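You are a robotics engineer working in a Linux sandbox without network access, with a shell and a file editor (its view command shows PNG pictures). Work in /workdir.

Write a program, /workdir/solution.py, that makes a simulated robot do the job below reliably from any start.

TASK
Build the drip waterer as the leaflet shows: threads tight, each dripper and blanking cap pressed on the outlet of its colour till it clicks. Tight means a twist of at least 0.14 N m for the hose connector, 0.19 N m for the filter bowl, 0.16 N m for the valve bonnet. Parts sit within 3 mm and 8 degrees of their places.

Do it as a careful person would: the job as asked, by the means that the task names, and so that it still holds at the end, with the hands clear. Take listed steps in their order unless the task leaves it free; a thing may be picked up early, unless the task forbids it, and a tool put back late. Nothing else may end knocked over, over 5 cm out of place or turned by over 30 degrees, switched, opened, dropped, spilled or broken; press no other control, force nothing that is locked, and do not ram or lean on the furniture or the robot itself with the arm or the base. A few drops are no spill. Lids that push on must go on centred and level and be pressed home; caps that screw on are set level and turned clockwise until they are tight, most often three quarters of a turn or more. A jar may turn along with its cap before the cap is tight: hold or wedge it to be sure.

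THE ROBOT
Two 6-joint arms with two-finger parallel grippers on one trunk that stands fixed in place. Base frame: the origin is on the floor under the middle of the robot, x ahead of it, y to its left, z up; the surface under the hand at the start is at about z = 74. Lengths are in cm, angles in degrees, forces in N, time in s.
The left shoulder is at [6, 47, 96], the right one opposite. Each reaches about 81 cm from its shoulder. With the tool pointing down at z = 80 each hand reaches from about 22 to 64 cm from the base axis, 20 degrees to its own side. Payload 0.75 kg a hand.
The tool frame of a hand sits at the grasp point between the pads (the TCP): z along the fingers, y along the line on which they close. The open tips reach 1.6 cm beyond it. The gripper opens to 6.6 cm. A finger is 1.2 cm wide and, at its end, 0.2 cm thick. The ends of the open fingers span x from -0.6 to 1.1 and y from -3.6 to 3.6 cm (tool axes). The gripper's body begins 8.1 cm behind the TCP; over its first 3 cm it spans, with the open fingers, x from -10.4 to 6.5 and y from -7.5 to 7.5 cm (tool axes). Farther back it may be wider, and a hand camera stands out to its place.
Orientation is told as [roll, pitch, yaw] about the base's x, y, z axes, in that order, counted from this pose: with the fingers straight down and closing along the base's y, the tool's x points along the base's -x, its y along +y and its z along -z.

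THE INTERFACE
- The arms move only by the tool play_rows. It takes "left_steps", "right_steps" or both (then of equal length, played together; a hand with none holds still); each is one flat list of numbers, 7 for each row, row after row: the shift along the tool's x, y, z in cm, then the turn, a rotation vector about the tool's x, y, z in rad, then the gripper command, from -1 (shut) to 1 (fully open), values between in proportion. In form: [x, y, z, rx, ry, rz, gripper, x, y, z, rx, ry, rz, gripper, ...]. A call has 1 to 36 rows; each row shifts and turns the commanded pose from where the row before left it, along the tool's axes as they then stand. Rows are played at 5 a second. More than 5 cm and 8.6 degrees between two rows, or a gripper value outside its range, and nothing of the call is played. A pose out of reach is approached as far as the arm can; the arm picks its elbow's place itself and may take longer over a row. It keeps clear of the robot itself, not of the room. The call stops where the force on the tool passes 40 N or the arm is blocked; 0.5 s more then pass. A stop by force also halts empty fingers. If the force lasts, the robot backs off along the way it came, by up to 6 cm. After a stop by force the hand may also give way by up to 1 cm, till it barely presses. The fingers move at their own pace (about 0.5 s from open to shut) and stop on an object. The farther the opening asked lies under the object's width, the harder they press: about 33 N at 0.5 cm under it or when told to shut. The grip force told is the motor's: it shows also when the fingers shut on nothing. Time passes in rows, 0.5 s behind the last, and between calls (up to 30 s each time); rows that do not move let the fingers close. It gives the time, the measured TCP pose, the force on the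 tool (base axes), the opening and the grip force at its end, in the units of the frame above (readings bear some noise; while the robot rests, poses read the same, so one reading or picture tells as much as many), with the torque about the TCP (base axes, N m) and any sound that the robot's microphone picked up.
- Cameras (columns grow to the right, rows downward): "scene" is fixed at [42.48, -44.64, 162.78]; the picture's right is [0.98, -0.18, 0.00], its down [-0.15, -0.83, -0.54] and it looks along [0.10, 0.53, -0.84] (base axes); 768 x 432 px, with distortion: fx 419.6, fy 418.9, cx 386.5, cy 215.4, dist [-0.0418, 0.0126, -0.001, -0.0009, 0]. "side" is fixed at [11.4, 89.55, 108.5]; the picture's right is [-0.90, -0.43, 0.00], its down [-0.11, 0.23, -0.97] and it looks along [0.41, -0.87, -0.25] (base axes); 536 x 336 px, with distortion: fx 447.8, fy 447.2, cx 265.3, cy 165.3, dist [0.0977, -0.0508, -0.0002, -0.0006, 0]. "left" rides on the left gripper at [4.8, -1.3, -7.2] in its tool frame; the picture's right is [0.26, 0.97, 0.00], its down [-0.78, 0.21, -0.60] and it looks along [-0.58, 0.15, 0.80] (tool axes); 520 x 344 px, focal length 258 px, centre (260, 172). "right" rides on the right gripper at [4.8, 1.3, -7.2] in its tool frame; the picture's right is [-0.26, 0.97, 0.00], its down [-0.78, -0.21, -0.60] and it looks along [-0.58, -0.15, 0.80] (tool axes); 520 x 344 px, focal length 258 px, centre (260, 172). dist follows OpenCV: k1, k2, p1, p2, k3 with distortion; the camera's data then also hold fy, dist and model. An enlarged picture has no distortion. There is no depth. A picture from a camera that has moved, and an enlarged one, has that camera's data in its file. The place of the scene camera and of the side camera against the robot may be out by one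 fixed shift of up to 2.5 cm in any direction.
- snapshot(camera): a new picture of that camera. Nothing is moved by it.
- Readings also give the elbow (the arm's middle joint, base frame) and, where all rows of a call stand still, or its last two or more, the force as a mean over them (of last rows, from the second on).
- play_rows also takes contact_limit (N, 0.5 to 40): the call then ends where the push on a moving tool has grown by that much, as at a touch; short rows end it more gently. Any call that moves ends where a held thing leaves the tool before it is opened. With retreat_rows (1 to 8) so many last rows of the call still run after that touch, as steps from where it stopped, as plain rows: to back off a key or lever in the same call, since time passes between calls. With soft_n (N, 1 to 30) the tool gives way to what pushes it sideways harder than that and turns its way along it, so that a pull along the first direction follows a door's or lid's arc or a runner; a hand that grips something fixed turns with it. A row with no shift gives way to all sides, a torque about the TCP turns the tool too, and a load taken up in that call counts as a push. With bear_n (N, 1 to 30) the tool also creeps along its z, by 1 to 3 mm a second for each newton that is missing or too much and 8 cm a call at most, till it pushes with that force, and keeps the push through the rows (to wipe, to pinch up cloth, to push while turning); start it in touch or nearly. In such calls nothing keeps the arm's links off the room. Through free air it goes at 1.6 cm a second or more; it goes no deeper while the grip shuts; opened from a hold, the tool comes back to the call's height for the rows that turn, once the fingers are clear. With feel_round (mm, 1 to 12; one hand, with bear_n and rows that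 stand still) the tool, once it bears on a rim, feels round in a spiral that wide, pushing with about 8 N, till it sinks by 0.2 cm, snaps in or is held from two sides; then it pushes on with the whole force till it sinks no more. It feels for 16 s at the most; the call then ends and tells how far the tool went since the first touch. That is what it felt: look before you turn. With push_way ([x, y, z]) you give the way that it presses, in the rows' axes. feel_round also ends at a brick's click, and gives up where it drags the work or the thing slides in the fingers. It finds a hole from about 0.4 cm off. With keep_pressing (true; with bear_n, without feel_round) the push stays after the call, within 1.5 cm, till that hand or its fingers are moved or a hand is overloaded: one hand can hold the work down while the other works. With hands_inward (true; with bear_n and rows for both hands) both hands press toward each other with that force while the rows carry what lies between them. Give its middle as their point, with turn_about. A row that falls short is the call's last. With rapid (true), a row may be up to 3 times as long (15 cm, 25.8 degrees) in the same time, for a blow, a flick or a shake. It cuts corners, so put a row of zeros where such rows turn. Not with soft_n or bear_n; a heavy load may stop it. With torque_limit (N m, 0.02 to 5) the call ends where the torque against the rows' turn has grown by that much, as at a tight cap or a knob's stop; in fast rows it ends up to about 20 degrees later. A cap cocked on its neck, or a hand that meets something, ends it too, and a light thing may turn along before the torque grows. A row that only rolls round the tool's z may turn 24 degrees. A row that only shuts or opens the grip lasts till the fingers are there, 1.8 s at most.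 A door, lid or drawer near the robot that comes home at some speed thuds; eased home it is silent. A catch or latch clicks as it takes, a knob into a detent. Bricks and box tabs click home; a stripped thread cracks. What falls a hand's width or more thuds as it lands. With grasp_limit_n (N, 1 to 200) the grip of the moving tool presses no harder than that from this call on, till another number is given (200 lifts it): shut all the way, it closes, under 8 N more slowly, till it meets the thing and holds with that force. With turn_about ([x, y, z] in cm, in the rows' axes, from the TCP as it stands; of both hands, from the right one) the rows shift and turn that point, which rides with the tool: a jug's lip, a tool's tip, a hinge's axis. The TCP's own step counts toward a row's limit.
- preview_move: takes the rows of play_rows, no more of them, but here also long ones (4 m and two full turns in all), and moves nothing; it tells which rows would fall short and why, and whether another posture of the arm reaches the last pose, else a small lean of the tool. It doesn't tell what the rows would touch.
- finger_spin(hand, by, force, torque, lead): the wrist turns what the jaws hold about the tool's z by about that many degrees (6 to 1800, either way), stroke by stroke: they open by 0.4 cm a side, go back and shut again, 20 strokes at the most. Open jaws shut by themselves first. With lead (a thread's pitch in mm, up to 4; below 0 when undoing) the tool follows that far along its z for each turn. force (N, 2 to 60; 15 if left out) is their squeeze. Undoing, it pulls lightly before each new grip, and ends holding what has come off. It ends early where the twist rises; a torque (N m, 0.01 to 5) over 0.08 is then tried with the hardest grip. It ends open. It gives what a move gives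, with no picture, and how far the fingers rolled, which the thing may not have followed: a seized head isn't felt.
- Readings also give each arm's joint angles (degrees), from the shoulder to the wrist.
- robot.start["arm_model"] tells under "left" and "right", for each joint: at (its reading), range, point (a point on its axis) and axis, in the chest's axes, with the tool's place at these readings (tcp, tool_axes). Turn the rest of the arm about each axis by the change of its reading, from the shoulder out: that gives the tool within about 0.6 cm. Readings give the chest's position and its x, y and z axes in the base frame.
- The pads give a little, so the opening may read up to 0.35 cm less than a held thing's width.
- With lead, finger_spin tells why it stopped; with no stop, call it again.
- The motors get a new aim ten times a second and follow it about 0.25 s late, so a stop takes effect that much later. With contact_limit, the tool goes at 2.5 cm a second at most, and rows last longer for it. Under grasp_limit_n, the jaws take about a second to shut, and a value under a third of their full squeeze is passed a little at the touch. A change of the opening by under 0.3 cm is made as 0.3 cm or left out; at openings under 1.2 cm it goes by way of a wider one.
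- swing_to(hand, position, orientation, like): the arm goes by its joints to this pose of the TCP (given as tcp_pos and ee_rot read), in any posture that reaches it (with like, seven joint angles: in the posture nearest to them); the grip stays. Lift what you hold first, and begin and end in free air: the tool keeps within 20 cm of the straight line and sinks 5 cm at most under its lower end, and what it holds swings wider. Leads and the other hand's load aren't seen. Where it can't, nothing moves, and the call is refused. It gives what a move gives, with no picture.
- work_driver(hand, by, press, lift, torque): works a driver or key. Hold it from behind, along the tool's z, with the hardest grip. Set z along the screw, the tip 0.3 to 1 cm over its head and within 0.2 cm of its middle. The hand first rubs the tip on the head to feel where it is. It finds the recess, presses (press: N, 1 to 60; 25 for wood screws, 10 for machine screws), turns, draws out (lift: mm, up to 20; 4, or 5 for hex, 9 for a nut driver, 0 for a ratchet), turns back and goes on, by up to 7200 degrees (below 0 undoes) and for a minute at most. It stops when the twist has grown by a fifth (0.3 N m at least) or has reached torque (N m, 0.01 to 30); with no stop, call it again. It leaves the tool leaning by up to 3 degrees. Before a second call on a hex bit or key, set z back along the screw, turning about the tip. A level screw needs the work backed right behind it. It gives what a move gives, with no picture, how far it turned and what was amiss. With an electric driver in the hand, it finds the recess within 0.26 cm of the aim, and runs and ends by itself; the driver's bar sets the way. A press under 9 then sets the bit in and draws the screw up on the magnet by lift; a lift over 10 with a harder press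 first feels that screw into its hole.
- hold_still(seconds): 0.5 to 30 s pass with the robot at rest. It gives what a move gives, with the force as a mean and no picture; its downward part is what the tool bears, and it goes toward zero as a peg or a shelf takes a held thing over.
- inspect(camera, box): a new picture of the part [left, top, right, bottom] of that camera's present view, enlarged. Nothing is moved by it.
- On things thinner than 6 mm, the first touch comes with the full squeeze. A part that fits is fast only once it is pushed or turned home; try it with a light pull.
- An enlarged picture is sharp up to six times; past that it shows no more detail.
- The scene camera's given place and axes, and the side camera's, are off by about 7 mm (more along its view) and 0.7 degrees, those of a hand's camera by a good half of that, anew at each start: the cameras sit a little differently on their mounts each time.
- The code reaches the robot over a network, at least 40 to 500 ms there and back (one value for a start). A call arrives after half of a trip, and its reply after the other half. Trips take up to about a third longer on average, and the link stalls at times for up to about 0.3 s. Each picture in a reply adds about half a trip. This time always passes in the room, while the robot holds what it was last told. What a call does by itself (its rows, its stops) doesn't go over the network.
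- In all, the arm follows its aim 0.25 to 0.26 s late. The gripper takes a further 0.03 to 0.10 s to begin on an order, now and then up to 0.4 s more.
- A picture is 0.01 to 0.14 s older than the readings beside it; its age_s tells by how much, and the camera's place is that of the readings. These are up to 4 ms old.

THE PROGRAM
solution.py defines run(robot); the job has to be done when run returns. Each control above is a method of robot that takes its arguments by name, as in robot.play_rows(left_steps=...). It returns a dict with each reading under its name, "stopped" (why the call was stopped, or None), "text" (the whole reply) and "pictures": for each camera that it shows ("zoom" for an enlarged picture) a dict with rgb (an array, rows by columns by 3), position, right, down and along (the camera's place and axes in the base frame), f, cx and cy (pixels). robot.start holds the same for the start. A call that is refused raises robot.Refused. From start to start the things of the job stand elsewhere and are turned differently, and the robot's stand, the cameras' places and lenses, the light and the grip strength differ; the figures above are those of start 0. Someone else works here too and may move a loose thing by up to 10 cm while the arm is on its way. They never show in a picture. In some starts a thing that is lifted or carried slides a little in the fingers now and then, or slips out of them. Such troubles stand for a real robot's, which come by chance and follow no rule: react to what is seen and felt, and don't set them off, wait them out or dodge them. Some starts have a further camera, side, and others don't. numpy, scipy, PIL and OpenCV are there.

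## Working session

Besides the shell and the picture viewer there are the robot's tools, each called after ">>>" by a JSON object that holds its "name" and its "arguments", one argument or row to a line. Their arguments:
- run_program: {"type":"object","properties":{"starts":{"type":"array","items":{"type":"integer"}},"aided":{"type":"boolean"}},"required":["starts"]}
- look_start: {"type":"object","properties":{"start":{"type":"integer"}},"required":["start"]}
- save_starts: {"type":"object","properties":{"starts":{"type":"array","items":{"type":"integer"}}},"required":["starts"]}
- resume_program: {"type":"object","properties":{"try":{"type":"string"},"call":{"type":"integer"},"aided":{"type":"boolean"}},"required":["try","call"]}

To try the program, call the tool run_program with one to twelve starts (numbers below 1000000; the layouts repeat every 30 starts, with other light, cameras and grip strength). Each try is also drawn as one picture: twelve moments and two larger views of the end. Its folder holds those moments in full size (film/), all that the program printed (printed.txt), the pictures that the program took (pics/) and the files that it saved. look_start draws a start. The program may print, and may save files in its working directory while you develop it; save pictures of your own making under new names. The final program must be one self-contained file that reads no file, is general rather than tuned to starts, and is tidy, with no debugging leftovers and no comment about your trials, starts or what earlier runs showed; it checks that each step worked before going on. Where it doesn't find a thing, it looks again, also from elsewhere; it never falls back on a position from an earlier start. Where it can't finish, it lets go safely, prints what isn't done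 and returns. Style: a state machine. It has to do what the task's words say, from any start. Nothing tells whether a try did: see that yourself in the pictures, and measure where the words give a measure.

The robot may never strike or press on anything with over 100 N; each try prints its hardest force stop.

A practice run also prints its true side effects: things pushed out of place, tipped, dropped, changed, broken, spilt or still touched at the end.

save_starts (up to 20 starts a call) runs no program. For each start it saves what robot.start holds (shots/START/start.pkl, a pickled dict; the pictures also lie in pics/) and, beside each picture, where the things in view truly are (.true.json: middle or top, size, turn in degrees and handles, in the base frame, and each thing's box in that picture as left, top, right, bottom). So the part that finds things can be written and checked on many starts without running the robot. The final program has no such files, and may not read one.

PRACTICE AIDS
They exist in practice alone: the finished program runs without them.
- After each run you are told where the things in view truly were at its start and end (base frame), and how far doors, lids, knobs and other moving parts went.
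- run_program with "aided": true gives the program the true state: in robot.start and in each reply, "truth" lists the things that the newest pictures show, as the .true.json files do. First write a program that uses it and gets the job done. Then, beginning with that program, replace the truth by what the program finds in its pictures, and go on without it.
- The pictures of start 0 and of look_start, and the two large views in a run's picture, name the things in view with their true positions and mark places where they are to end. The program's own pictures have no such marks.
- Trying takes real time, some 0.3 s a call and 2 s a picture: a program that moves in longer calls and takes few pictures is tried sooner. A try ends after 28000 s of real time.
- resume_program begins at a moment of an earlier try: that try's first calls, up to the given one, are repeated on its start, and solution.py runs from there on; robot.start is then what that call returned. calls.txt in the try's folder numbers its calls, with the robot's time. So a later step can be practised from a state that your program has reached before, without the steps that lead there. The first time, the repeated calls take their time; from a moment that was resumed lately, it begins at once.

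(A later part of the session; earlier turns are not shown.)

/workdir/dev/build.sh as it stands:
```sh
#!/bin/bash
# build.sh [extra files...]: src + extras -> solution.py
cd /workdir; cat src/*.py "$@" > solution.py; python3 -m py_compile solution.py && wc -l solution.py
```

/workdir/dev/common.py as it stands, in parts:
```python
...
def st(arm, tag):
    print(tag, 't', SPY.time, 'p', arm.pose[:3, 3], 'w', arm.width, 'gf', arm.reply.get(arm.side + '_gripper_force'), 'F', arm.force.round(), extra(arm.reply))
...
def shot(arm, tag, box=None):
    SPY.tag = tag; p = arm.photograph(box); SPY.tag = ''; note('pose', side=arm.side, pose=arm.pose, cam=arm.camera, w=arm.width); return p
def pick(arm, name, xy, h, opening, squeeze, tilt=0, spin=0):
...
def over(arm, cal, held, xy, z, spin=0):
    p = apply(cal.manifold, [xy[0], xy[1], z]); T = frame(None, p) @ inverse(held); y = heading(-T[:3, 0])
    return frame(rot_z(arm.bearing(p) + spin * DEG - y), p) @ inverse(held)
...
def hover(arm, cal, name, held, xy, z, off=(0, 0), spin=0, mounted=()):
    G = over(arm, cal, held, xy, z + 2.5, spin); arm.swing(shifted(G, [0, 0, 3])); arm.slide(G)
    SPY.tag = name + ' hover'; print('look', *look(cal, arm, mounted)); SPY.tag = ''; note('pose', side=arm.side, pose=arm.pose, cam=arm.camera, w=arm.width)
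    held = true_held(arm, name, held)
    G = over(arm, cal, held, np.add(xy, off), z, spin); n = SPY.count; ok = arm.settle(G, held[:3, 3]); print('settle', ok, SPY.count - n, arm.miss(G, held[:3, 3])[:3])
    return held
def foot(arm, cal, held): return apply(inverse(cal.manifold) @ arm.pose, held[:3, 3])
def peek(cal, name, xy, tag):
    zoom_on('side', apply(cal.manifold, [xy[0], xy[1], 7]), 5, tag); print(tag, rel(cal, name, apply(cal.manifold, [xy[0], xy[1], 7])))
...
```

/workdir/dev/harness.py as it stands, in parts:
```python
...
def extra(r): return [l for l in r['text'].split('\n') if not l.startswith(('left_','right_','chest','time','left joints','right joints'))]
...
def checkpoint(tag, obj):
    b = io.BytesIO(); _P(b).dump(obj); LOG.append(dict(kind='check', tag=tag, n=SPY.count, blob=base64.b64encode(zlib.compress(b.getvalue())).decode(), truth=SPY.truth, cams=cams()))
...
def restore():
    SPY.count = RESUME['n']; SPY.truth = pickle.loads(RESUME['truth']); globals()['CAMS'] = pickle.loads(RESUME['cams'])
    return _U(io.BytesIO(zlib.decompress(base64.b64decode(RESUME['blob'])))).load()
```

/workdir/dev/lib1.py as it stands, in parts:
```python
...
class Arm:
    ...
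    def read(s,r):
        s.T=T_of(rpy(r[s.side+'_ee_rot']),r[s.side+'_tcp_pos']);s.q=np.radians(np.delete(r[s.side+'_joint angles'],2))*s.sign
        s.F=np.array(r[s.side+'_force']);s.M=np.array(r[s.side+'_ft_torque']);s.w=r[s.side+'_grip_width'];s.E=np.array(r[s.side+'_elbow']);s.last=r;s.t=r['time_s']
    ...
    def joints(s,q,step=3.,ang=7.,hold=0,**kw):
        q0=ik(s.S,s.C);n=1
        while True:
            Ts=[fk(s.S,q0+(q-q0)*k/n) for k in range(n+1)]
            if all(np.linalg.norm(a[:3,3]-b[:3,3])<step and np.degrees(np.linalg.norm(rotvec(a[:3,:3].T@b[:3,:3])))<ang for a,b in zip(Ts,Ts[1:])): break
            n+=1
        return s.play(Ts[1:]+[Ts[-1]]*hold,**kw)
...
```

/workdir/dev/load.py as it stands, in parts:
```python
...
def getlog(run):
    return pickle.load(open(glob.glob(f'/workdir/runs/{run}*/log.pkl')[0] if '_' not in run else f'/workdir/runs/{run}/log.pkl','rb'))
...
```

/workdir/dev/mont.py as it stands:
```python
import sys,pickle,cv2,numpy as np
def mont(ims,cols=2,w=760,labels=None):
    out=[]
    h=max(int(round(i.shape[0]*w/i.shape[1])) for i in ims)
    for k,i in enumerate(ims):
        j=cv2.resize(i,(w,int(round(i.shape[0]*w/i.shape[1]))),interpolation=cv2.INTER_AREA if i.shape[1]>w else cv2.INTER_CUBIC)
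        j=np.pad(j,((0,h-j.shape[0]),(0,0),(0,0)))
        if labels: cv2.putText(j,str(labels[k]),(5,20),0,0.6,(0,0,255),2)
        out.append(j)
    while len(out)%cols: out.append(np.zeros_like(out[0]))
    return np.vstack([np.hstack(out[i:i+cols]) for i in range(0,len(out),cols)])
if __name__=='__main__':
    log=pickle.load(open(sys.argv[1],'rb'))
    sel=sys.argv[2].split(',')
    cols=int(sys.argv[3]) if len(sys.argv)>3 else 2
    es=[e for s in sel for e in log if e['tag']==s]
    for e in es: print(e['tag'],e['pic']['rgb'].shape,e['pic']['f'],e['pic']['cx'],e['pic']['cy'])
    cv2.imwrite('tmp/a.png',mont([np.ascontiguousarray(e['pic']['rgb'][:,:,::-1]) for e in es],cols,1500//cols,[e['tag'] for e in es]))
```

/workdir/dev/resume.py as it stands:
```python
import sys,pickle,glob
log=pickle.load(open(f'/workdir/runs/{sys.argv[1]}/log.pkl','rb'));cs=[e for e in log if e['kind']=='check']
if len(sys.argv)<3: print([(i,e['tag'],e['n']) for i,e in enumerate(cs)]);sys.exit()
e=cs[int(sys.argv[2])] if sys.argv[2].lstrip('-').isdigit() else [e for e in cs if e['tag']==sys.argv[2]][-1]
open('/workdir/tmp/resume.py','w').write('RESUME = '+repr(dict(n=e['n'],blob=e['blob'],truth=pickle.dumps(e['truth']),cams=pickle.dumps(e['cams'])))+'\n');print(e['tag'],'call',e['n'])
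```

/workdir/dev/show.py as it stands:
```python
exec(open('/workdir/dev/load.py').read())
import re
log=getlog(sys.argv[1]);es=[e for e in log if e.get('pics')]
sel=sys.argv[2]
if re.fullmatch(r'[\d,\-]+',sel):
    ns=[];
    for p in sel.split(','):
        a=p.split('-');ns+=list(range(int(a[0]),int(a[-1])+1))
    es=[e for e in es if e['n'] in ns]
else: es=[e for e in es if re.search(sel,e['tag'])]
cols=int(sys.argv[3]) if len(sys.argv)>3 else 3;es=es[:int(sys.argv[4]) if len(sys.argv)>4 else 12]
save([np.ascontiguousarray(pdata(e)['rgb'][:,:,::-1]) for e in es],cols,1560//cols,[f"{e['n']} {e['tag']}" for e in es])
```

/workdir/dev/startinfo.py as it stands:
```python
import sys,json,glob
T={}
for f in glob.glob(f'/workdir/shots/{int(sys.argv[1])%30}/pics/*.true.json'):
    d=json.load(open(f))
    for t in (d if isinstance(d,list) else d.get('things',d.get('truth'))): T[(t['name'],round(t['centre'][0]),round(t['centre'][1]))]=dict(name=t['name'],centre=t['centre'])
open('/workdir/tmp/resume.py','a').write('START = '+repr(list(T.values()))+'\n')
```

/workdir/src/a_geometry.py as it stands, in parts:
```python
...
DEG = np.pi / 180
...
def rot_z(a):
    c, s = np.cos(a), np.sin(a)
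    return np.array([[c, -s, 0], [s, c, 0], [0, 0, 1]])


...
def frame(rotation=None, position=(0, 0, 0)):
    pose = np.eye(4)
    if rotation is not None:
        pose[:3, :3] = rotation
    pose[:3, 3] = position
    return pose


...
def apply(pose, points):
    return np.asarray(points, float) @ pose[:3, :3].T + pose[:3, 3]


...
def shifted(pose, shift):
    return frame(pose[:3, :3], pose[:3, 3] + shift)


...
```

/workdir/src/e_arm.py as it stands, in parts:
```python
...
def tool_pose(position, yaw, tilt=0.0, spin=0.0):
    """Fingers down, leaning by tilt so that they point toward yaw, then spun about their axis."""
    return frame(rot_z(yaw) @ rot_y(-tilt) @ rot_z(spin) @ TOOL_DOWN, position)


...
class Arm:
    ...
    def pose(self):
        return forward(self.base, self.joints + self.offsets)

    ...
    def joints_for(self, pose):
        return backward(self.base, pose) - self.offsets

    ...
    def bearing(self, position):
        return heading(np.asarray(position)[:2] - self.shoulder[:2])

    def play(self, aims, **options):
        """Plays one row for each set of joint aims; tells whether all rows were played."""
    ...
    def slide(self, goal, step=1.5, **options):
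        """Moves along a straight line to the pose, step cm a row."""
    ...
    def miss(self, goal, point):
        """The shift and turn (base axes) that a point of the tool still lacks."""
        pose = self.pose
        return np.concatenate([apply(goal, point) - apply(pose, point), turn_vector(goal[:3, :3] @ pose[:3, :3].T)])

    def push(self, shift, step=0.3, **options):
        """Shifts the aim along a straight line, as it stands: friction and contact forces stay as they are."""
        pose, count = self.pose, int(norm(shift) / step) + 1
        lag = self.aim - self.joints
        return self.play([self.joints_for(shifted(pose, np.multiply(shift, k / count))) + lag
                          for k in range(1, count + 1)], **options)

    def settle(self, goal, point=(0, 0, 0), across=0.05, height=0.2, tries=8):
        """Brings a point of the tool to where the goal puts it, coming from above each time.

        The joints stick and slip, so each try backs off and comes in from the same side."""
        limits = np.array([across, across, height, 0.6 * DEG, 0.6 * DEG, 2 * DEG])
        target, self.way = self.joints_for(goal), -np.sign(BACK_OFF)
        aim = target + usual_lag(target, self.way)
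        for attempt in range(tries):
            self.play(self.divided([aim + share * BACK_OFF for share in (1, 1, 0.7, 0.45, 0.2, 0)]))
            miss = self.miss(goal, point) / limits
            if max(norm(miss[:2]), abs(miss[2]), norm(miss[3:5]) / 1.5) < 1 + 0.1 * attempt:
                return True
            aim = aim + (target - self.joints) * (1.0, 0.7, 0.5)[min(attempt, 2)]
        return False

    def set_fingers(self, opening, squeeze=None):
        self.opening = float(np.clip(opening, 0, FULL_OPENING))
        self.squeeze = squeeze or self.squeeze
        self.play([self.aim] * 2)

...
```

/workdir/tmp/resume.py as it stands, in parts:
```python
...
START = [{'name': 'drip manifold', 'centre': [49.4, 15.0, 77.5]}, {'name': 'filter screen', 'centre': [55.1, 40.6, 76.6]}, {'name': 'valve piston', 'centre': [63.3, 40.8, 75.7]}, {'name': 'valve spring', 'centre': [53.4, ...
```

>>> {"name": "resume_program", "arguments": {
  "try": "012_start26",
  "call": 153,
  "aided": true
}}

```text
start 26: the program ran to its end; ended at 1209 s after 133 calls; force stops 0; side effects: none; picture: runs/013_start26/film.png
truly, at the start (base frame, cm): drip manifold middle [49.4, 15.0, 77.5], turned -86.0 degrees; filter screen middle [55.1, 40.6, 76.6], turned -98.0 degrees; valve piston middle [63.3, 40.8, 75.7], turned -96.0 degrees; valve spring middle [53.4, 50.9, 75.0], turned -125.0 degrees; filter bowl middle [40.2, 54.9, 77.1], turned -57.0 degrees; valve bonnet middle [68.5, 54.6, 76.5], turned -116.0 degrees; hose connector middle [36.2, 27.8, 76.1], turned -130.0 degrees; blue dripper middle [64.0, -14.6, 75.5], turned -129.0 degrees; yellow dripper middle [36.4, -4.5, 75.5], turned -71.0 degrees; green dripper middle [39.8, -14.6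, 75.5], turned -73.0 degrees; red dripper middle [48.7, -12.0, 75.5], turned -92.0 degrees; blanking cap middle [56.8, -11.9, 74.9], turned -61.0 degrees; blanking cap middle [51.5, -20.6, 74.9], turned -85.0 degrees
truly, at the end (base frame, cm): drip manifold middle [49.7, 15.1, 77.5], turned -86.0 degrees; filter screen middle [49.1, 23.0, 82.4], turned -120.0 degrees; valve piston middle [49.6, 16.3, 81.5], turned -118.0 degrees; valve spring middle [49.6, 16.2, 83.2], turned -150.0 degrees; filter bowl middle [49.1, 23.1, 83.4], turned 107.0 degrees; valve bonnet middle [49.6, 16.3, 82.8], turned -58.0 degrees; hose connector middle [48.7, 29.9, 82.0], turned -106.0 degrees; blue dripper middle [64.0, -14.6, 75.5], turned -129.0 degrees; yellow dripper middle [36.4, -4.5, 75.5], turned -71.0 degrees; green dripper middle [39.8, -14.6, 75.5], turned -73.0 degrees; red dripper middle [48.7, -12.0, 75.5], turned -92.0 degrees; blanking cap middle [56.8, -11.9, 74.9], turned -61.0 degrees; blanking cap middle [51.5, -20.6, 74.9], turned -85.0 degrees; drip waterer leaflet middle [80.6, 14.1, 87.3], turned -78.0 degrees
ingers rolled: 15.0', 'strokes: 3']
   q6 164.94477907096984
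spun (array([-1.19,  0.18,  8.8 ]), 0, -56.0, [80.3, 85.4])
spin t 813.4 p [49.65 15.9  83.57] w 3.53 gf 13.0 F [ 6. -0. -0.] ['fingers rolled: 3.0', 'strokes: 3', 'stopped: the arm has no room for the strokes']
   q6 175.34907454160825
spun (array([-1.09,  0.17,  8.8 ]), 0, -57.0, [80.3, 85.4])
spin t 868.6 p [50.   15.85 81.72] w 3.43 gf 12.3 F [-6.  4.  2.] ['fingers rolled: 3.0', 'strokes: 3', 'stopped: the arm has no room for the strokes']
   q6 167.33216337957495
spun (array([-1.19,  0.18,  8.8 ]), 0, -58.0, [80.3, 85.4])
free (array([-1.29,  0.19,  8.8 ]), 0, -58.0, [80.3, 85.4])
tilt 0 True miss [ 0.09  0.   -0.05]
gripped t 891.6 p [36.04 27.79 76.03] w 3.18 gf 22.7 F [0. 1. 8.] []
held [-0.15  0.09  2.03] 0
look True 60 69 [-0.07  0.16 -0.01]
in hand off [ 0.11 -0.01  0.01] tilt 0
settle True 4 [0.01 0.01 0.05]
hover (array([-14.84,  -0.08,   9.1 ]), 0, -120.0, [80.9, 85.2])
 foot [-14.77   0.05   6.91] [1. 2. 7.] []
 foot [-14.89   0.14   6.57] [2. 1. 6.] []
 foot [-14.89   0.18   6.47] [ 2.  4. 14.] []
 foot [-14.87   0.22   6.45] [-4.  6. 19.] []
in (array([-14.92,   0.13,   8.6 ]), 1, -120.0, [80.4, 84.8])
spin t 961.4 p [48.91 30.8  84.17] w 6.58 gf 0.1 F [-0.  1. -1.] ['stopped: the force on the tool changed by as much as was asked; the commanded pose is now the measured one', 'fingers rolled: 126.0', 'strokes: 4']
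   q6 175.14050370448075
spun (array([-14.82,   0.12,   8.4 ]), 0, 110.0, [80.3, 84.6])
spin t 1017.9 p [48.4  29.74 83.98] w 1.54 gf 33.0 F [ 0. -0.  1.] ['fingers rolled: 60.0', 'strokes: 4', 'stopped: the arm has no room for the strokes']
   q6 165.73915974901018
spun (array([-14.82,   0.12,   8.4 ]), 0, 29.0, [80.3, 84.6])
spin t 1079.1 p [48.27 29.75 83.91] w 2.62 gf 0.1 F [-5.  2. -1.] ['fingers rolled: 309.0', 'strokes: 7']
   q6 143.07249625257612
spun (array([-14.82,   0.12,   8.3 ]), 0, 81.0, [80.1, 84.4])
spin t 1136.9 p [48.86 30.12 85.  ] w 6.58 gf 0.1 F [-4.  2. -2.] ['stopped: the force on the tool changed by as much as was asked; the commanded pose is now the measured one', 'fingers rolled: 191.0', 'strokes: 3']
   q6 160.92983984254957
spun (array([-14.82,   0.12,   8.2 ]), 0, -110.0, [80.0, 84.3])
spin t 1204.1 p [48.59 29.81 84.51] w 4.62 gf 0.1 F [-0.  1. -1.] ['fingers rolled: 360.0', 'strokes: 5']
   q6 110.02405357191614
spun (array([-14.91,   0.33,   8.  ]), 0, -106.0, [79.8, 84.1])
free (array([-14.91,   0.33,   8.  ]), 0, -106.0, [79.8, 84.1])
```

```bash
cd /workdir; cut -c1-260 runs/013_start26/printed.txt | head -75; grep -n spin runs/013_start26/calls.txt | head -20
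```

```text
tilt 0 True miss [-0.02  0.09 -0.08]
gripped t 257.4 p [40.19 54.69 78.94] w 4.65 gf 22.4 F [2. 1. 7.] []
held [-0.08  0.2   4.94] 0
look True 83 104 [-0.05 -0.02 -0.03]
in hand off [-0.28 -0.06 -0.18] tilt 0
settle True 4 [-0.05  0.03 -0.12]
hover (array([-8.01,  0.05, 14.5 ]), 0, -101.0, [85.4, 91.6])
 foot [-7.91  0.02  7.09] [ 2. -2.  3.] []
 foot [-7.91 -0.01  6.65] [ 2. -0.  8.] []
 foot [-7.9   0.01  6.64] [ 4. -1. 14.] []
 foot [-7.88  0.02  6.64] [ 2. -0. 16.] []
 foot [-7.89  0.04  6.63] [ 2.  0. 20.] []
in (array([-8.01,  0.05,  9.8 ]), 0, -101.0, [80.7, 86.9])
spin t 343.5 p [48.92 22.54 83.09] w 6.61 gf 0.1 F [0. 0. 2.] ['fingers rolled: 153.0', 'strokes: 5']
   q6 175.37816857022872
spun (array([-8.01,  0.05,  9.7 ]), 0, 106.0, [80.6, 86.8])
spin t 407.3 p [48.87 22.4  81.42] w 6.61 gf 0.2 F [0. 0. 2.] ['fingers rolled: 39.0', 'strokes: 3']
   q6 175.06356396460447
spun (array([-8.01,  0.05,  9.7 ]), 0, 64.0, [80.6, 86.8])
spin t 461.6 p [49.42 22.79 81.21] w 4.83 gf 14.2 F [ 7. -2.  4.] ['fingers rolled: 1.0', 'strokes: 1', 'stopped: the grip shut on nothing']
   q6 146.62977263361486
spun (array([-8.01,  0.05,  9.7 ]), 0, 64.0, [80.6, 86.8])
spin t 464.2 p [49.42 22.79 81.21] w 4.79 gf 16.5 F [ 8. -4.  4.] ['fingers rolled: 0.0', 'strokes: 0', 'stopped: the jaws are shut, and hold nothing']
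   q6 146.6966764164148
spun (array([-8.01,  0.05,  9.7 ]), 0, 64.0, [80.6, 86.8])
spin t 511.1 p [49.41 23.21 79.75] w 6.58 gf 0.1 F [ 5. -2.  1.] ['fingers rolled: 0.0', 'strokes: 2', 'stopped: the twist at the wrist rose to the torque asked for']
   q6 101.86601676690552
spun (array([-8.01,  0.05,  9.7 ]), 0, 62.0, [80.6, 86.8])
free (array([-8.01,  0.05,  9.7 ]), 0, 62.0, [80.6, 86.8])
tilt 12 True miss [-0.21  0.1  -0.27]
gripped t 538.6 p [68.68 54.48 78.31] w 3.53 gf 22.3 F [-5.  0.  4.] []
held [1.04 0.14 4.19] 0
put t 549.0 p [48.12 44.56 78.33] w 3.53 gf 22.3 F [-4.  0. 10.] []
[{'name': 'valve bonnet', 'centre': [47.9, 44.6, 76.5], 'size': [3.6, 3.6, 5.1], 'yaw': -128.0, 'tilt': 0, 'foot_top_z': [74.0, 79.1]}]
tilt 0 True miss [-0.07  0.18  0.06]
gripped t 566.5 p [47.83 44.39 77.9 ] w 3.53 gf 22.7 F [-1.  1.  6.] []
held [-0.08  0.22  3.9 ] 0
look True 94 118 [-0.04  0.07  0.01]
in hand off [-0.24 -0.05 -0.13] tilt 0
settle True 1 [-0.04  0.02 -0.01]
hover (array([-1.2 , -0.02, 13.  ]), 0, -161.0, [84.4, 89.6])
 foot [-1.3  -0.19  7.25] [ 0. -1.  3.] []
 foot [-1.25 -0.14  6.94] [-0.  1.  4.] []
 foot [-1.18 -0.06  6.76] [-1.  2.  3.] []
 foot [-1.17 -0.03  6.43] [1. 1. 8.] []
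 foot [-1.15 -0.02  6.42] [ 1.  2. 14.] []
in (array([-1.2 , -0.02,  9.  ]), 0, -163.0, [80.4, 85.5])
spin t 638.5 p [49.6  15.95 83.58] w 3.5 gf 12.3 F [-7.  8.  2.] ['fingers rolled: 153.0', 'strokes: 5', 'stopped: the arm has no room for the strokes']
   q6 166.84927907291666
spun (array([-1.2 , -0.02,  8.9 ]), 0, 42.0, [80.3, 85.4])
spin t 699.4 p [49.56 15.11 82.99] w 6.58 gf 0.0 F [-0. -1. -1.] ['fingers rolled: 3.0', 'strokes: 3']
   q6 145.18938020650467
spun (array([-1.2 , -0.02,  8.9 ]), 0, 27.0, [80.3, 85.4])
spin t 783.2 p [49.58 15.29 83.56] w 6.58 gf 0.0 F [ 3. -4.  5.] ['fingers rolled: 15.0', 'strokes: 3']
   q6 164.94477907096984
spun (array([-1.19,  0.18,  8.8 ]), 0, -56.0, [80.3, 85.4])
spin t 813.4 p [49.65 15.9  83.57] w 3.53 gf 13.0 F [ 6. -0. -0.] ['fingers rolled: 3.0', 'strokes: 3', 'stopped: the arm has no room for the strokes']
   q6 175.34907454160825
spun (array([-1.09,  0.17,  8.8 ]), 0, -57.0, [80.3, 85.4])
spin t 868.6 p [50.   15.85 81.72] w 3.43 gf 12.3 F [-6.  4.  2.] ['fingers rolled: 3.0', 'strokes: 3', 'stopped: the arm has no room for the strokes']
   q6 167.33216337957495
spun (array([-1.19,  0.18,  8.8 ]), 0, -58.0, [80.3, 85.4])
free (array([-1.29,  0.19,  8.8 ]), 0, -58.0, [80.3, 85.4])
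tilt 0 True miss [ 0.09  0.   -0.05]
gripped t 891.6 p [36.04 27.79 76.03] w 3.18 gf 22.7 F [0. 1. 8.] []
held [-0.15  0.09  2.03] 0
look True 60 69 [-0.07  0.16 -0.01]
in hand off [ 0.11 -0.01  0.01] tilt 0
settle True 4 [0.01 0.01 0.05]
hover (array([-14.84,  -0.08,   9.1 ]), 0, -120.0, [80.9, 85.2])
 foot [-14.77   0.05   6.91] [1. 2. 7.] []
 foot [-14.89   0.14   6.57] [2. 1. 6.] []
 foot [-14.89   0.18   6.47] [ 2.  4. 14.] []
 foot [-14.87   0.22   6.45] [-4.  6. 19.] []
in (array([-14.92,   0.13,   8.6 ]), 1, -120.0, [80.4, 84.8])
179:179 343.5 s finger_spin
181:181 407.3 s finger_spin
183:183 461.6 s finger_spin
185:185 464.2 s finger_spin
187:187 511.1 s finger_spin
235:235 638.5 s finger_spin
237:237 699.4 s finger_spin
239:239 783.2 s finger_spin
241:241 813.4 s finger_spin
243:243 868.6 s finger_spin
273:273 961.4 s finger_spin
275:275 1017.9 s finger_spin
277:277 1079.1 s finger_spin
279:279 1136.9 s finger_spin
281:281 1204.1 s finger_spin
```

```bash
cd /workdir; python3 - <<'E'
s=open('src/e_arm.py').read()
s=s.replace('''    def settle(''','''    def roll(self, angle, step=20 * DEG, **options):
        """Turns the last joint alone."""
        count = int(abs(angle) / step) + 1
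        return self.play([self.aim + (0, 0, 0, 0, 0, angle * k / count) for k in range(1, count + 1)], **options)

    def settle(''')
open('src/e_arm.py','w').write(s)
E
cat >> dev/common.py <<'E'
def tq(arm): return arm.reply[arm.side + '_ft_torque'][2]
def axis_goal(arm, cal, xy, z, q6):
    p = apply(cal.manifold, [xy[0], xy[1], z]); T = tool_pose(p, arm.bearing(p)); return T @ frame(rot_z(q6 - arm.joints_for(T)[5]))
E
cat > tmp/e1.py <<'E'
def main(robot):
    L, R, cal, held = restore(); name = 'filter bowl'; xy = (-8, 0)
    G = over(L, cal, held, xy, 7.2); L.push(G[:3, 3] - L.pose[:3, 3], .5); L.push([0, 0, -.9], .2); print(' foot', foot(L, cal, held), L.force.round(), L.joints[5] / DEG)
    L.roll(60 * DEG, 10 * DEG); print(' foot', foot(L, cal, held), L.force.round(), tq(L)); peek(cal, name, xy, 'first')
    z = 6.6 + 5.1; tight = False
    for k in range(9):
        L.set_fingers(5.7); L.roll(-160 * DEG - L.aim[5]); G = axis_goal(L, cal, xy, z, L.joints[5]); m0 = L.miss(G, (0, 0, 0))
        L.push(m0[:3]); m = L.miss(G, (0, 0, 0)); L.set_fingers(0, 8); print('stroke', k, SPY.count, SPY.time, m0[:3], m[:3], m[3:] / DEG, L.width, end=' | ')
        checkpoint('stroke', (L, R, cal, z))
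        for j in range(4):
            L.roll(80 * DEG); print('%.2f %.1f' % (tq(L), (L.aim[5] - L.joints[5]) / DEG), extra(L.reply) or '', end=' ')
            if abs(tq(L)) > .2: tight = True; break
        print(L.force.round()); peek(cal, name, xy, 'spun'); z -= .18
        if tight: break
E
python3 dev/resume.py 013_start26 'filter bowl hover'; dev/build.sh dev/harness.py dev/common.py tmp/resume.py tmp/e1.py; rm -f tmp/a.png; python3 dev/show.py 013 '^free|^in| hover| held' 3
```

```text
filter bowl hover call 171
805 solution.py
```

View /workdir/tmp/a.png

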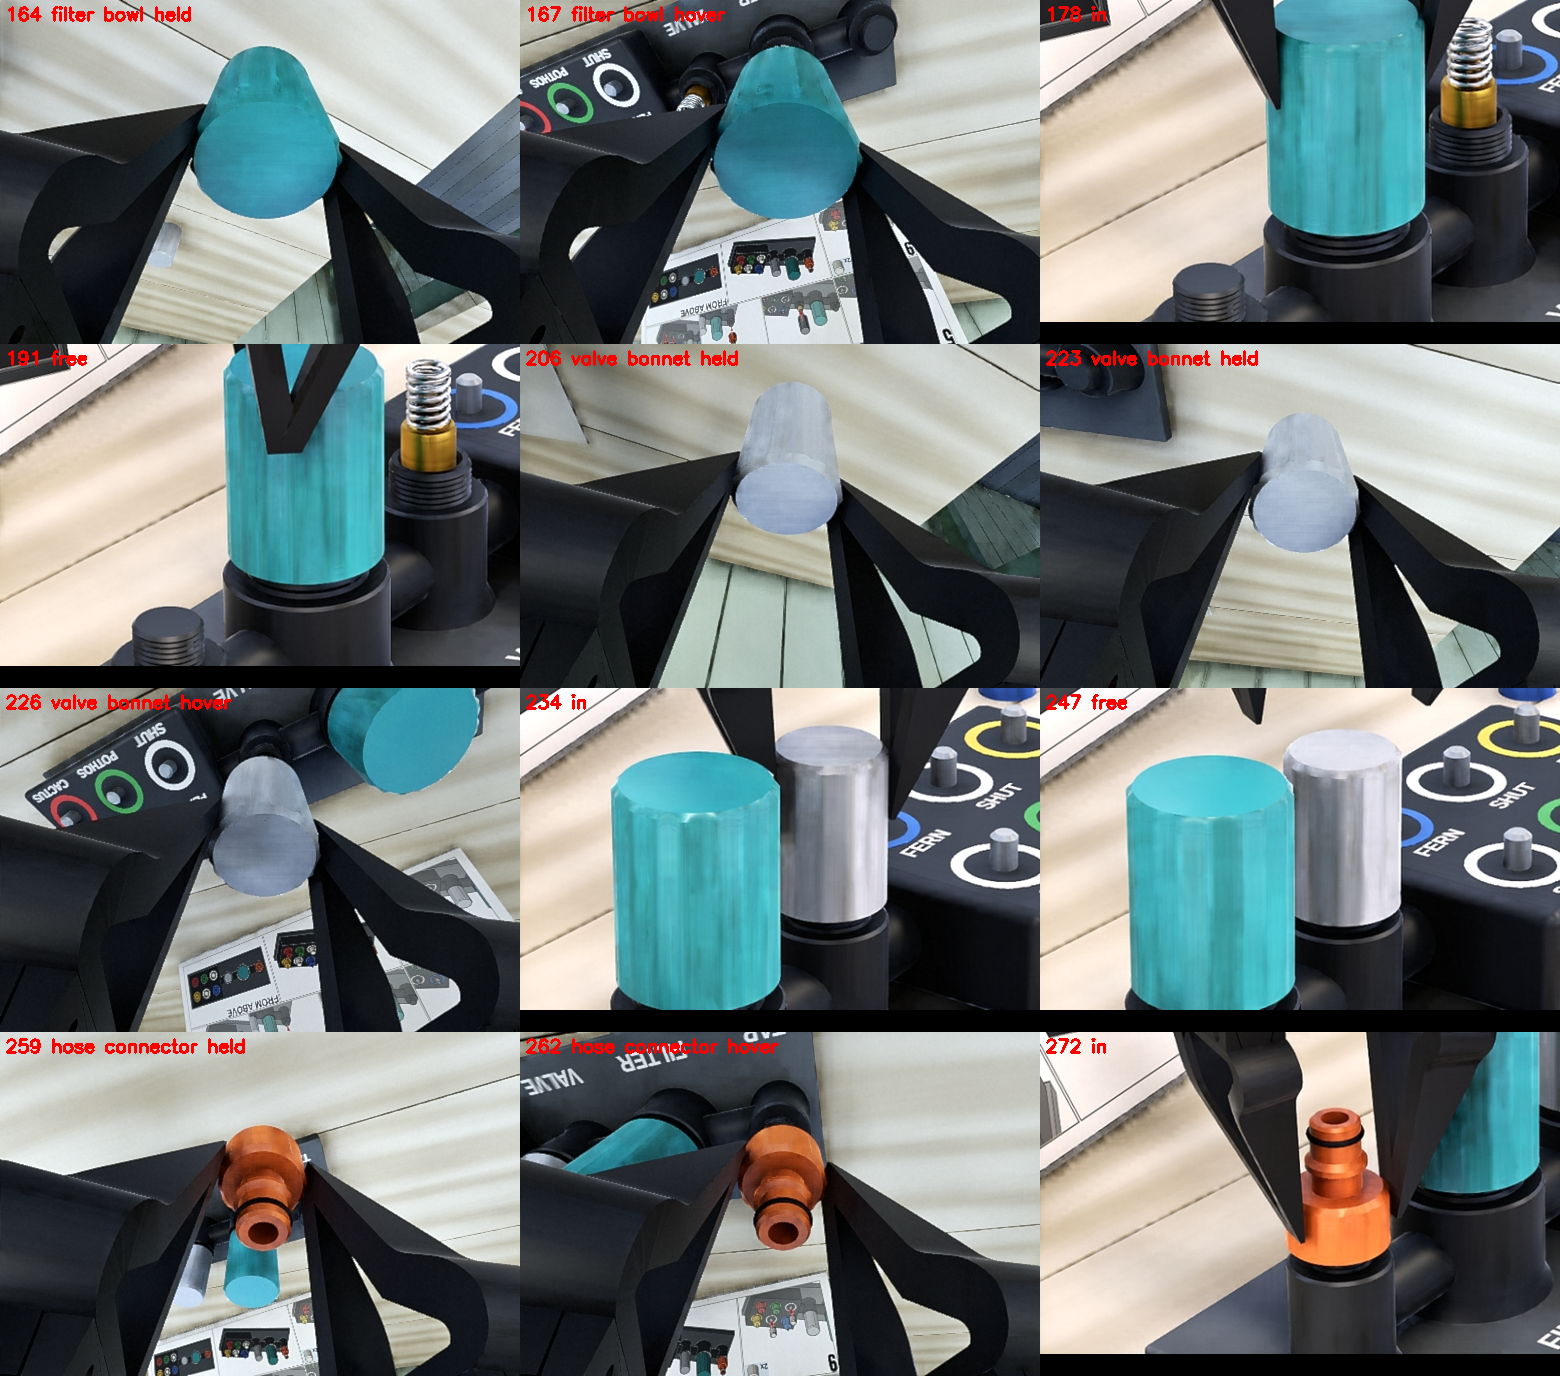

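>>> {"name": "resume_program", "arguments": {
  "try": "013_start26",
  "call": 171,
  "aided": true
}}

```text
start 26: the program ran to its end; ended at 344 s after 40 calls; force stops 0; side effects: dw bowl is still touched; picture: runs/014_start26/film.png
truly, at the start (base frame, cm): drip manifold middle [49.4, 15.0, 77.5], turned -86.0 degrees; filter screen middle [55.1, 40.6, 76.6], turned -98.0 degrees; valve piston middle [63.3, 40.8, 75.7], turned -96.0 degrees; valve spring middle [53.4, 50.9, 75.0], turned -125.0 degrees; filter bowl middle [40.2, 54.9, 77.1], turned -57.0 degrees; valve bonnet middle [68.5, 54.6, 76.5], turned -116.0 degrees; hose connector middle [36.2, 27.8, 76.1], turned -130.0 degrees; blue dripper middle [64.0, -14.6, 75.5], turned -129.0 degrees; yellow dripper middle [36.4, -4.5, 75.5], turned -71.0 degrees; green dripper middle [39.8, -14.6, 75.5], turned -73.0 degrees; red dripper middle [48.7, -12.0, 75.5], turned -92.0 degrees; blanking cap middle [56.8, -11.9, 74.9], turned -61.0 degrees; blanking cap middle [51.5, -20.6, 74.9], turned -85.0 degrees
truly, at the end (base frame, cm): drip manifold middle [51.2, 15.1, 77.5], turned -93.0 degrees; filter screen middle [51.6, 23.0, 82.4], turned -127.0 degrees; valve piston middle [51.3, 16.3, 81.5], turned -124.0 degrees; valve spring middle [51.3, 16.3, 83.2], turned -157.0 degrees; filter bowl middle [51.6, 23.1, 82.9], turned -101.0 degrees; valve bonnet middle [68.5, 54.6, 76.5], turned -116.0 degrees; hose connector middle [36.2, 27.8, 76.1], turned -130.0 degrees; blue dripper middle [64.0, -14.6, 75.5], turned -129.0 degrees; yellow dripper middle [36.4, -4.5, 75.5], turned -71.0 degrees; green dripper middle [39.8, -14.6, 75.5], turned -73.0 degrees; red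 dripper middle [48.7, -12.0, 75.5], turned -92.0 degrees; blanking cap middle [56.8, -11.9, 74.9], turned -61.0 degrees; blanking cap middle [51.5, -20.6, 74.9], turned -85.0 degrees; drip waterer leaflet middle [80.6, 14.1, 87.3], turned -78.0 degrees
 foot [-7.87  0.02  6.64] [-0. -0. 14.] 0.32289895968631754
 foot [-7.82 -0.05  6.58] [-6.  1. 12.] 0.08
first (array([-8.01,  0.05,  9.8 ]), 0, -161.0, [80.7, 86.9])
stroke 0 179 287.8 [0.11 0.12 0.76] [ 0.33 -0.06  0.72] [-0.76 -1.39 -0.35] 4.76 | 0.03 0.7  0.06 0.0  0.12 0.5  0.01 0.7  [-2.  0.  0.]
spun (array([-8.02, -0.05,  9.5 ]), 0, -115.0, [80.4, 86.6])
stroke 1 188 304.2 [ 0.1  -0.02  0.34] [ 0.2  -0.09  0.24] [-0.77 -1.53 -0.07] 4.79 | 0.07 0.3  0.00 0.3  0.09 0.6  0.03 0.4  [-5.  1.  0.]
spun (array([-8.02, -0.05,  9.2 ]), 0, -75.0, [80.1, 86.3])
stroke 2 197 319.9 [ 0.04  0.   -0.13] [-0.01  0.02 -0.13] [-0.63 -1.26 -0.46] 4.79 | 0.06 -0.1  0.07 0.7  0.10 0.4  0.04 0.3  [-1. -2.  0.]
spun (array([-8.02, -0.05,  9.  ]), 0, -29.0, [79.9, 86.1])
stroke 3 206 335.8 [-0.06 -0.15 -0.26] [-0.17  0.01 -0.24] [-0.52 -0.91 -0.59] 4.69 | 0.18 1.2  0.05 0.0 ['stopped in row 5 (left hand): the held thing left the tool; the commanded pose is now the measured one'] 0.15 0.9  0.31 1.5  [ 2. 16.  3.]
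spun (array([-7.93,  2.75,  8.9 ]), 0, -101.0, [79.8, 86.0])
```

```bash
cd /workdir; cat > dev/calls.py <<'E'
exec(open('/workdir/dev/load.py').read())
log=getlog(sys.argv[1]);a,b=int(sys.argv[2]),int(sys.argv[3])
for e in log:
    if not a<=e['n']<=b: continue
    if e['kind'] in('note',): print('   note',e['tag'],{k:(np.round(v,2).tolist() if isinstance(v,np.ndarray) else v) for k,v in e.items() if k not in('kind','tag','n') and np.size(v)<10});continue
    if e['kind']=='check': continue
    r=e['r'];kw={k:v for k,v in e['kw'].items() if 'steps' not in k};s=''
    for side in('left','right'):
        if side+'_steps' in e['kw']:
            R=np.reshape(e['kw'][side+'_steps'],(-1,7));s+=f"{side[0]} {len(R)} rows sum {R[:,:3].sum(0)} {np.degrees(R[:,3:6].sum(0)).round()} g{R[-1,6]:.2f} -> {r[side+'_tcp_pos']} {r[side+'_ee_rot']} F{r[side+'_force']} M{r[side+'_ft_torque']} w{r[side+'_grip_width']} gf{r[side+'_gripper_force']}"
    print(e['n'],r.get('time_s'),e['kind'][:4],e['tag'],kw or '',s,[l for l in r['text'].split('\n') if not l.startswith(('left_','right_','chest','time','left joints','right joints'))] if 'play' in e['kind'] else '')
E
python3 dev/calls.py 014 203 211 | sed 's/  */ /g'; rm -f tmp/a.png; python3 dev/show.py 014 'first|spun' 3
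```

```text
203 328.8 play {'grasp_limit_n': 8} l 2 rows sum [0. 0. 0.] [0. 0. 0.] g0.73 -> [48.88, 23.06, 85.83] [1.5, -2.0, 172.4] F[-4.8, 1.6, -1.5] M[-0.18, -0.14, 0.04] w5.67 gf0.1 []
204 332.9 play {'grasp_limit_n': 8} l 17 rows sum [0. 0. 0.] [ -0. 0. -320.] g0.73 -> [48.95, 23.15, 85.84] [2.1, -0.5, 131.6] F[1.2, -1.4, -0.3] M[-0.03, 0.07, 0.05] w5.67 gf0.1 []
205 334.1 play {'grasp_limit_n': 8} l 2 rows sum [0.07 0.13 0.26] [-0. -0. -0.] g0.73 -> [49.06, 22.99, 85.82] [1.9, -0.1, 132.0] F[3.2, -2.0, 1.3] M[0.1, 0.17, 0.0] w5.67 gf0.0 []
206 335.8 play {'grasp_limit_n': 8} l 2 rows sum [0. 0. 0.] [0. 0. 0.] g-1.00 -> [48.94, 22.8, 85.82] [1.9, -0.1, 132.0] F[3.5, -2.2, 4.4] M[0.05, 0.18, -0.06] w4.69 gf6.2 []
207 337.5 play {'grasp_limit_n': 8} l 5 rows sum [0. 0. 0.] [-0. -0. 80.] g-1.00 -> [48.44, 22.42, 85.7] [0.9, 2.7, 53.4] F[-7.6, -0.9, 1.9] M[-0.05, -0.17, 0.18] w4.65 gf4.3 []
208 339.9 play {'grasp_limit_n': 8} l 5 rows sum [0. 0. 0.] [-0. 0. 80.] g-1.00 -> [48.96, 24.13, 85.67] [-1.0, 2.3, -25.2] F[3.2, 0.0, 4.3] M[-0.04, -0.08, 0.05] w2.83 gf1.4 ['stopped in row 5 (left hand): the held thing left the tool; the commanded pose is now the measured one']
209 341.7 play {'grasp_limit_n': 8} l 5 rows sum [0. 0. 0.] [ 0. -0. 80.] g-1.00 -> [50.01, 26.36, 85.74] [-2.1, 1.3, -102.9] F[2.7, 13.4, 4.2] M[0.06, 0.14, 0.15] w0.0 gf1.2 []
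210 343.4 play {'grasp_limit_n': 8} l 5 rows sum [0. 0. 0.] [-0. -0. 80.] g-1.00 -> [50.04, 26.26, 85.92] [-1.5, -1.7, 177.7] F[1.7, 15.7, 2.7] M[-0.16, 0.12, 0.31] w0.0 gf0.0 []
211 None insp spun {'camera': 'side', 'box': [205, 160, 280, 206]} 
```

View /workdir/tmp/a.png

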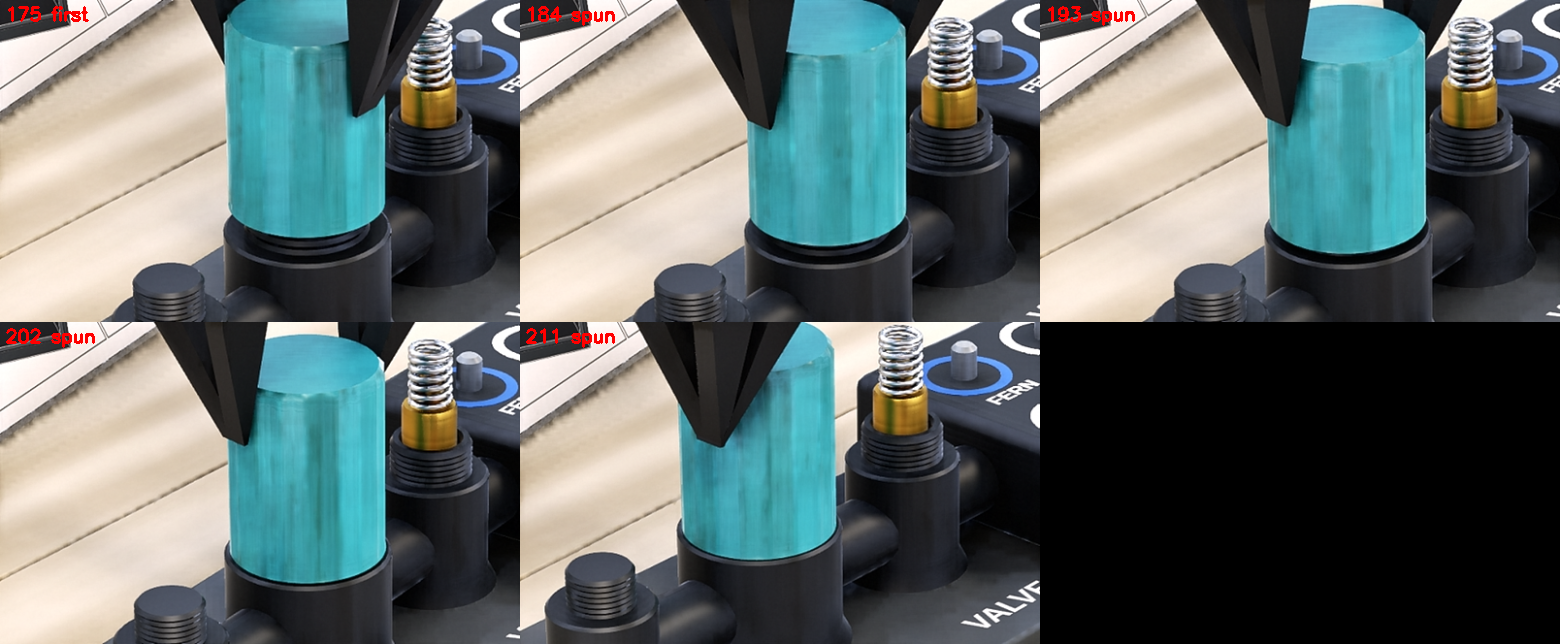

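```bash
cd /workdir; cat > tmp/e1.py <<'E'
def main(robot):
    L, R, cal, z = restore(); name = 'filter bowl'; xy = (-8, 0)
    L.set_fingers(0, 200); q0 = L.joints[5]; st(L, 'grip')
    for k in range(60):
        L.roll(3 * DEG); print('%.1f:%.2f/%.1f' % ((L.joints[5] - q0) / DEG, tq(L), (L.aim[5] - L.joints[5]) / DEG), *extra(L.reply), end='  ')
        if k % 6 == 5: peek(cal, name, xy, 'w %.2f' % L.width)
        if L.reply['stopped'] or abs(tq(L)) > 1.6: break
    L.set_fingers(6.6); L.slide(shifted(L.pose, [0, 0, 6])); peek(cal, name, xy, 'end')
E
python3 dev/resume.py 014_start26 -1; dev/build.sh dev/harness.py dev/common.py tmp/resume.py tmp/e1.py
```

```text
stroke call 206
799 solution.py
```

>>> {"name": "resume_program", "arguments": {
  "try": "014_start26",
  "call": 206,
  "aided": true
}}

```text
start 26: the program ran to its end; ended at 388 s after 56 calls; force stops 1, the hardest at 40 N; side effects: none; picture: runs/015_start26/film.png
truly, at the start (base frame, cm): drip manifold middle [49.4, 15.0, 77.5], turned -86.0 degrees; filter screen middle [55.1, 40.6, 76.6], turned -98.0 degrees; valve piston middle [63.3, 40.8, 75.7], turned -96.0 degrees; valve spring middle [53.4, 50.9, 75.0], turned -125.0 degrees; filter bowl middle [40.2, 54.9, 77.1], turned -57.0 degrees; valve bonnet middle [68.5, 54.6, 76.5], turned -116.0 degrees; hose connector middle [36.2, 27.8, 76.1], turned -130.0 degrees; blue dripper middle [64.0, -14.6, 75.5], turned -129.0 degrees; yellow dripper middle [36.4, -4.5, 75.5], turned -71.0 degrees; green dripper middle [39.8, -14.6, 75.5], turned -73.0 degrees; red dripper middle [48.7, -12.0, 75.5], turned -92.0 degrees; blanking cap middle [56.8, -11.9, 74.9], turned -61.0 degrees; blanking cap middle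 [51.5, -20.6, 74.9], turned -85.0 degrees
truly, at the end (base frame, cm): drip manifold middle [50.8, 15.3, 77.5], turned -91.0 degrees; filter screen middle [51.0, 23.2, 82.4], turned -125.0 degrees; valve piston middle [50.9, 16.5, 81.5], turned -123.0 degrees; valve spring middle [50.8, 16.5, 83.2], turned -155.0 degrees; filter bowl middle [51.0, 23.3, 82.9], turned -106.0 degrees; valve bonnet middle [68.5, 54.6, 76.5], turned -116.0 degrees; hose connector middle [36.2, 27.8, 76.1], turned -130.0 degrees; blue dripper middle [64.0, -14.6, 75.5], turned -129.0 degrees; yellow dripper middle [36.4, -4.5, 75.5], turned -71.0 degrees; green dripper middle [39.8, -14.6, 75.5], turned -73.0 degrees; red dripper middle [48.7, -12.0, 75.5], turned -92.0 degrees; blanking cap middle [56.8, -11.9, 74.9], turned -61.0 degrees; blanking cap middle [51.5, -20.6, 74.9], turned -85.0 degrees; drip waterer leaflet middle [80.6, 14.1, 87.3], turned -78.0 degrees
grip t 336.9 p [48.92 22.78 85.39] w 4.62 gf 32.2 F [ 2. -2.  4.] []
2.4:0.10/0.4  5.2:0.09/0.6  8.0:0.11/0.8  11.6:0.04/0.1  14.2:0.14/0.6  17.5:0.06/0.2  w 4.62 (array([-8.02, -0.05,  9.  ]), 0, -46.0, [79.9, 86.1])
20.2:0.10/0.5  23.4:0.03/0.3  26.4:0.03/0.3  29.4:0.07/0.4  32.3:0.06/0.4  35.2:0.10/0.6  w 4.62 (array([-8.02, -0.05,  9.  ]), 0, -64.0, [79.8, 86.1])
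38.5:0.06/0.3  41.3:0.05/0.4  44.3:0.07/0.4  47.1:0.10/0.7  50.0:0.17/0.7  53.1:0.19/0.6  w 4.62 (array([-8.02, -0.05,  8.9 ]), 0, -82.0, [79.8, 86.0])
55.7:0.18/1.1  58.5:0.27/1.3  61.7:0.30/1.0  64.7:0.36/1.1  67.4:0.42/1.3  70.3:0.40/1.5  w 4.62 (array([-8.02, -0.05,  8.9 ]), 0, -99.0, [79.8, 86.0])
72.7:0.52/2.0  74.7:0.85/3.0  77.5:0.84/3.3  81.9:0.49/1.9  85.0:0.59/1.8  87.4:0.63/2.4  w 4.48 (array([-8.01,  0.15,  8.9 ]), 0, -102.0, [79.8, 86.0])
89.3:0.77/3.5  92.6:0.83/3.1  96.5:0.60/2.3  100.4:0.41/1.3  103.1:0.53/1.7  106.8:0.39/0.9  w 4.09 (array([-8.07,  0.66,  8.9 ]), 0, -103.0, [79.8, 86.0])
108.7:0.58/2.1  112.5:0.36/1.3  115.4:0.27/1.4  117.9:0.55/1.8  121.5:0.39/1.3  124.1:0.48/1.7  w 3.50 (array([-8.21,  1.57,  8.9 ]), 0, -105.0, [79.8, 86.0])
126.8:0.54/2.0  129.4:0.62/2.4  133.1:-0.04/0.0 stops so far: 1, the hardest at 40 N stopped in row 1 (left hand): the force on the tool passed its limit at 40 N (the readings are from after the stop); the commanded pose is now the measured one  end (array([-8.17,  2.17,  8.9 ]), 0, -106.0, [79.8, 86.0])
```

```bash
cd /workdir; cat > tmp/e1.py <<'E'
def main(robot):
    L, R, cal = restore(); t0 = {t['name']: t['centre'][:2] for t in START}
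    for name, xy, h, op, tilt, off in (('red dripper', (14.2, -2.6), 1.9, 4.0, 20, (0, 0)), ('yellow dripper', (14.2, 2.6), 1.8, 4.0, 31, (.15, 0)), ('blanking cap', (9.6, -2.6), 1.7, 3.6, 30, (0, .1))):
        held = pick(R, name, t0[name], h, op, 200, tilt); checkpoint(name + ' held', (L, R, cal, held))
        held = hover(R, cal, name, held, xy, 7.2, off); checkpoint(name + ' hover', (L, R, cal, held)); peek(cal, name, xy, 'hover')
        for k in range(14):
            R.push([0, 0, -.35], .15); print(' foot', foot(R, cal, held), R.force.round(), *extra(R.reply))
            if R.reply['stopped'] or 'click' in R.reply['text'] or R.force[2] > 32: break
        peek(cal, name, xy, 'in'); shot(R, name + ' pressed'); R.set_fingers(R.width + 1.0); R.slide(shifted(R.pose, [0, 0, 6])); peek(cal, name, xy, 'free'); shot(R, name + ' done')
        checkpoint(name + ' done', (L, R, cal))
E
python3 dev/resume.py 011_start26 cal; python3 dev/startinfo.py 26; dev/build.sh dev/harness.py dev/common.py tmp/resume.py tmp/e1.py
```

```text
cal call 57
802 solution.py
```

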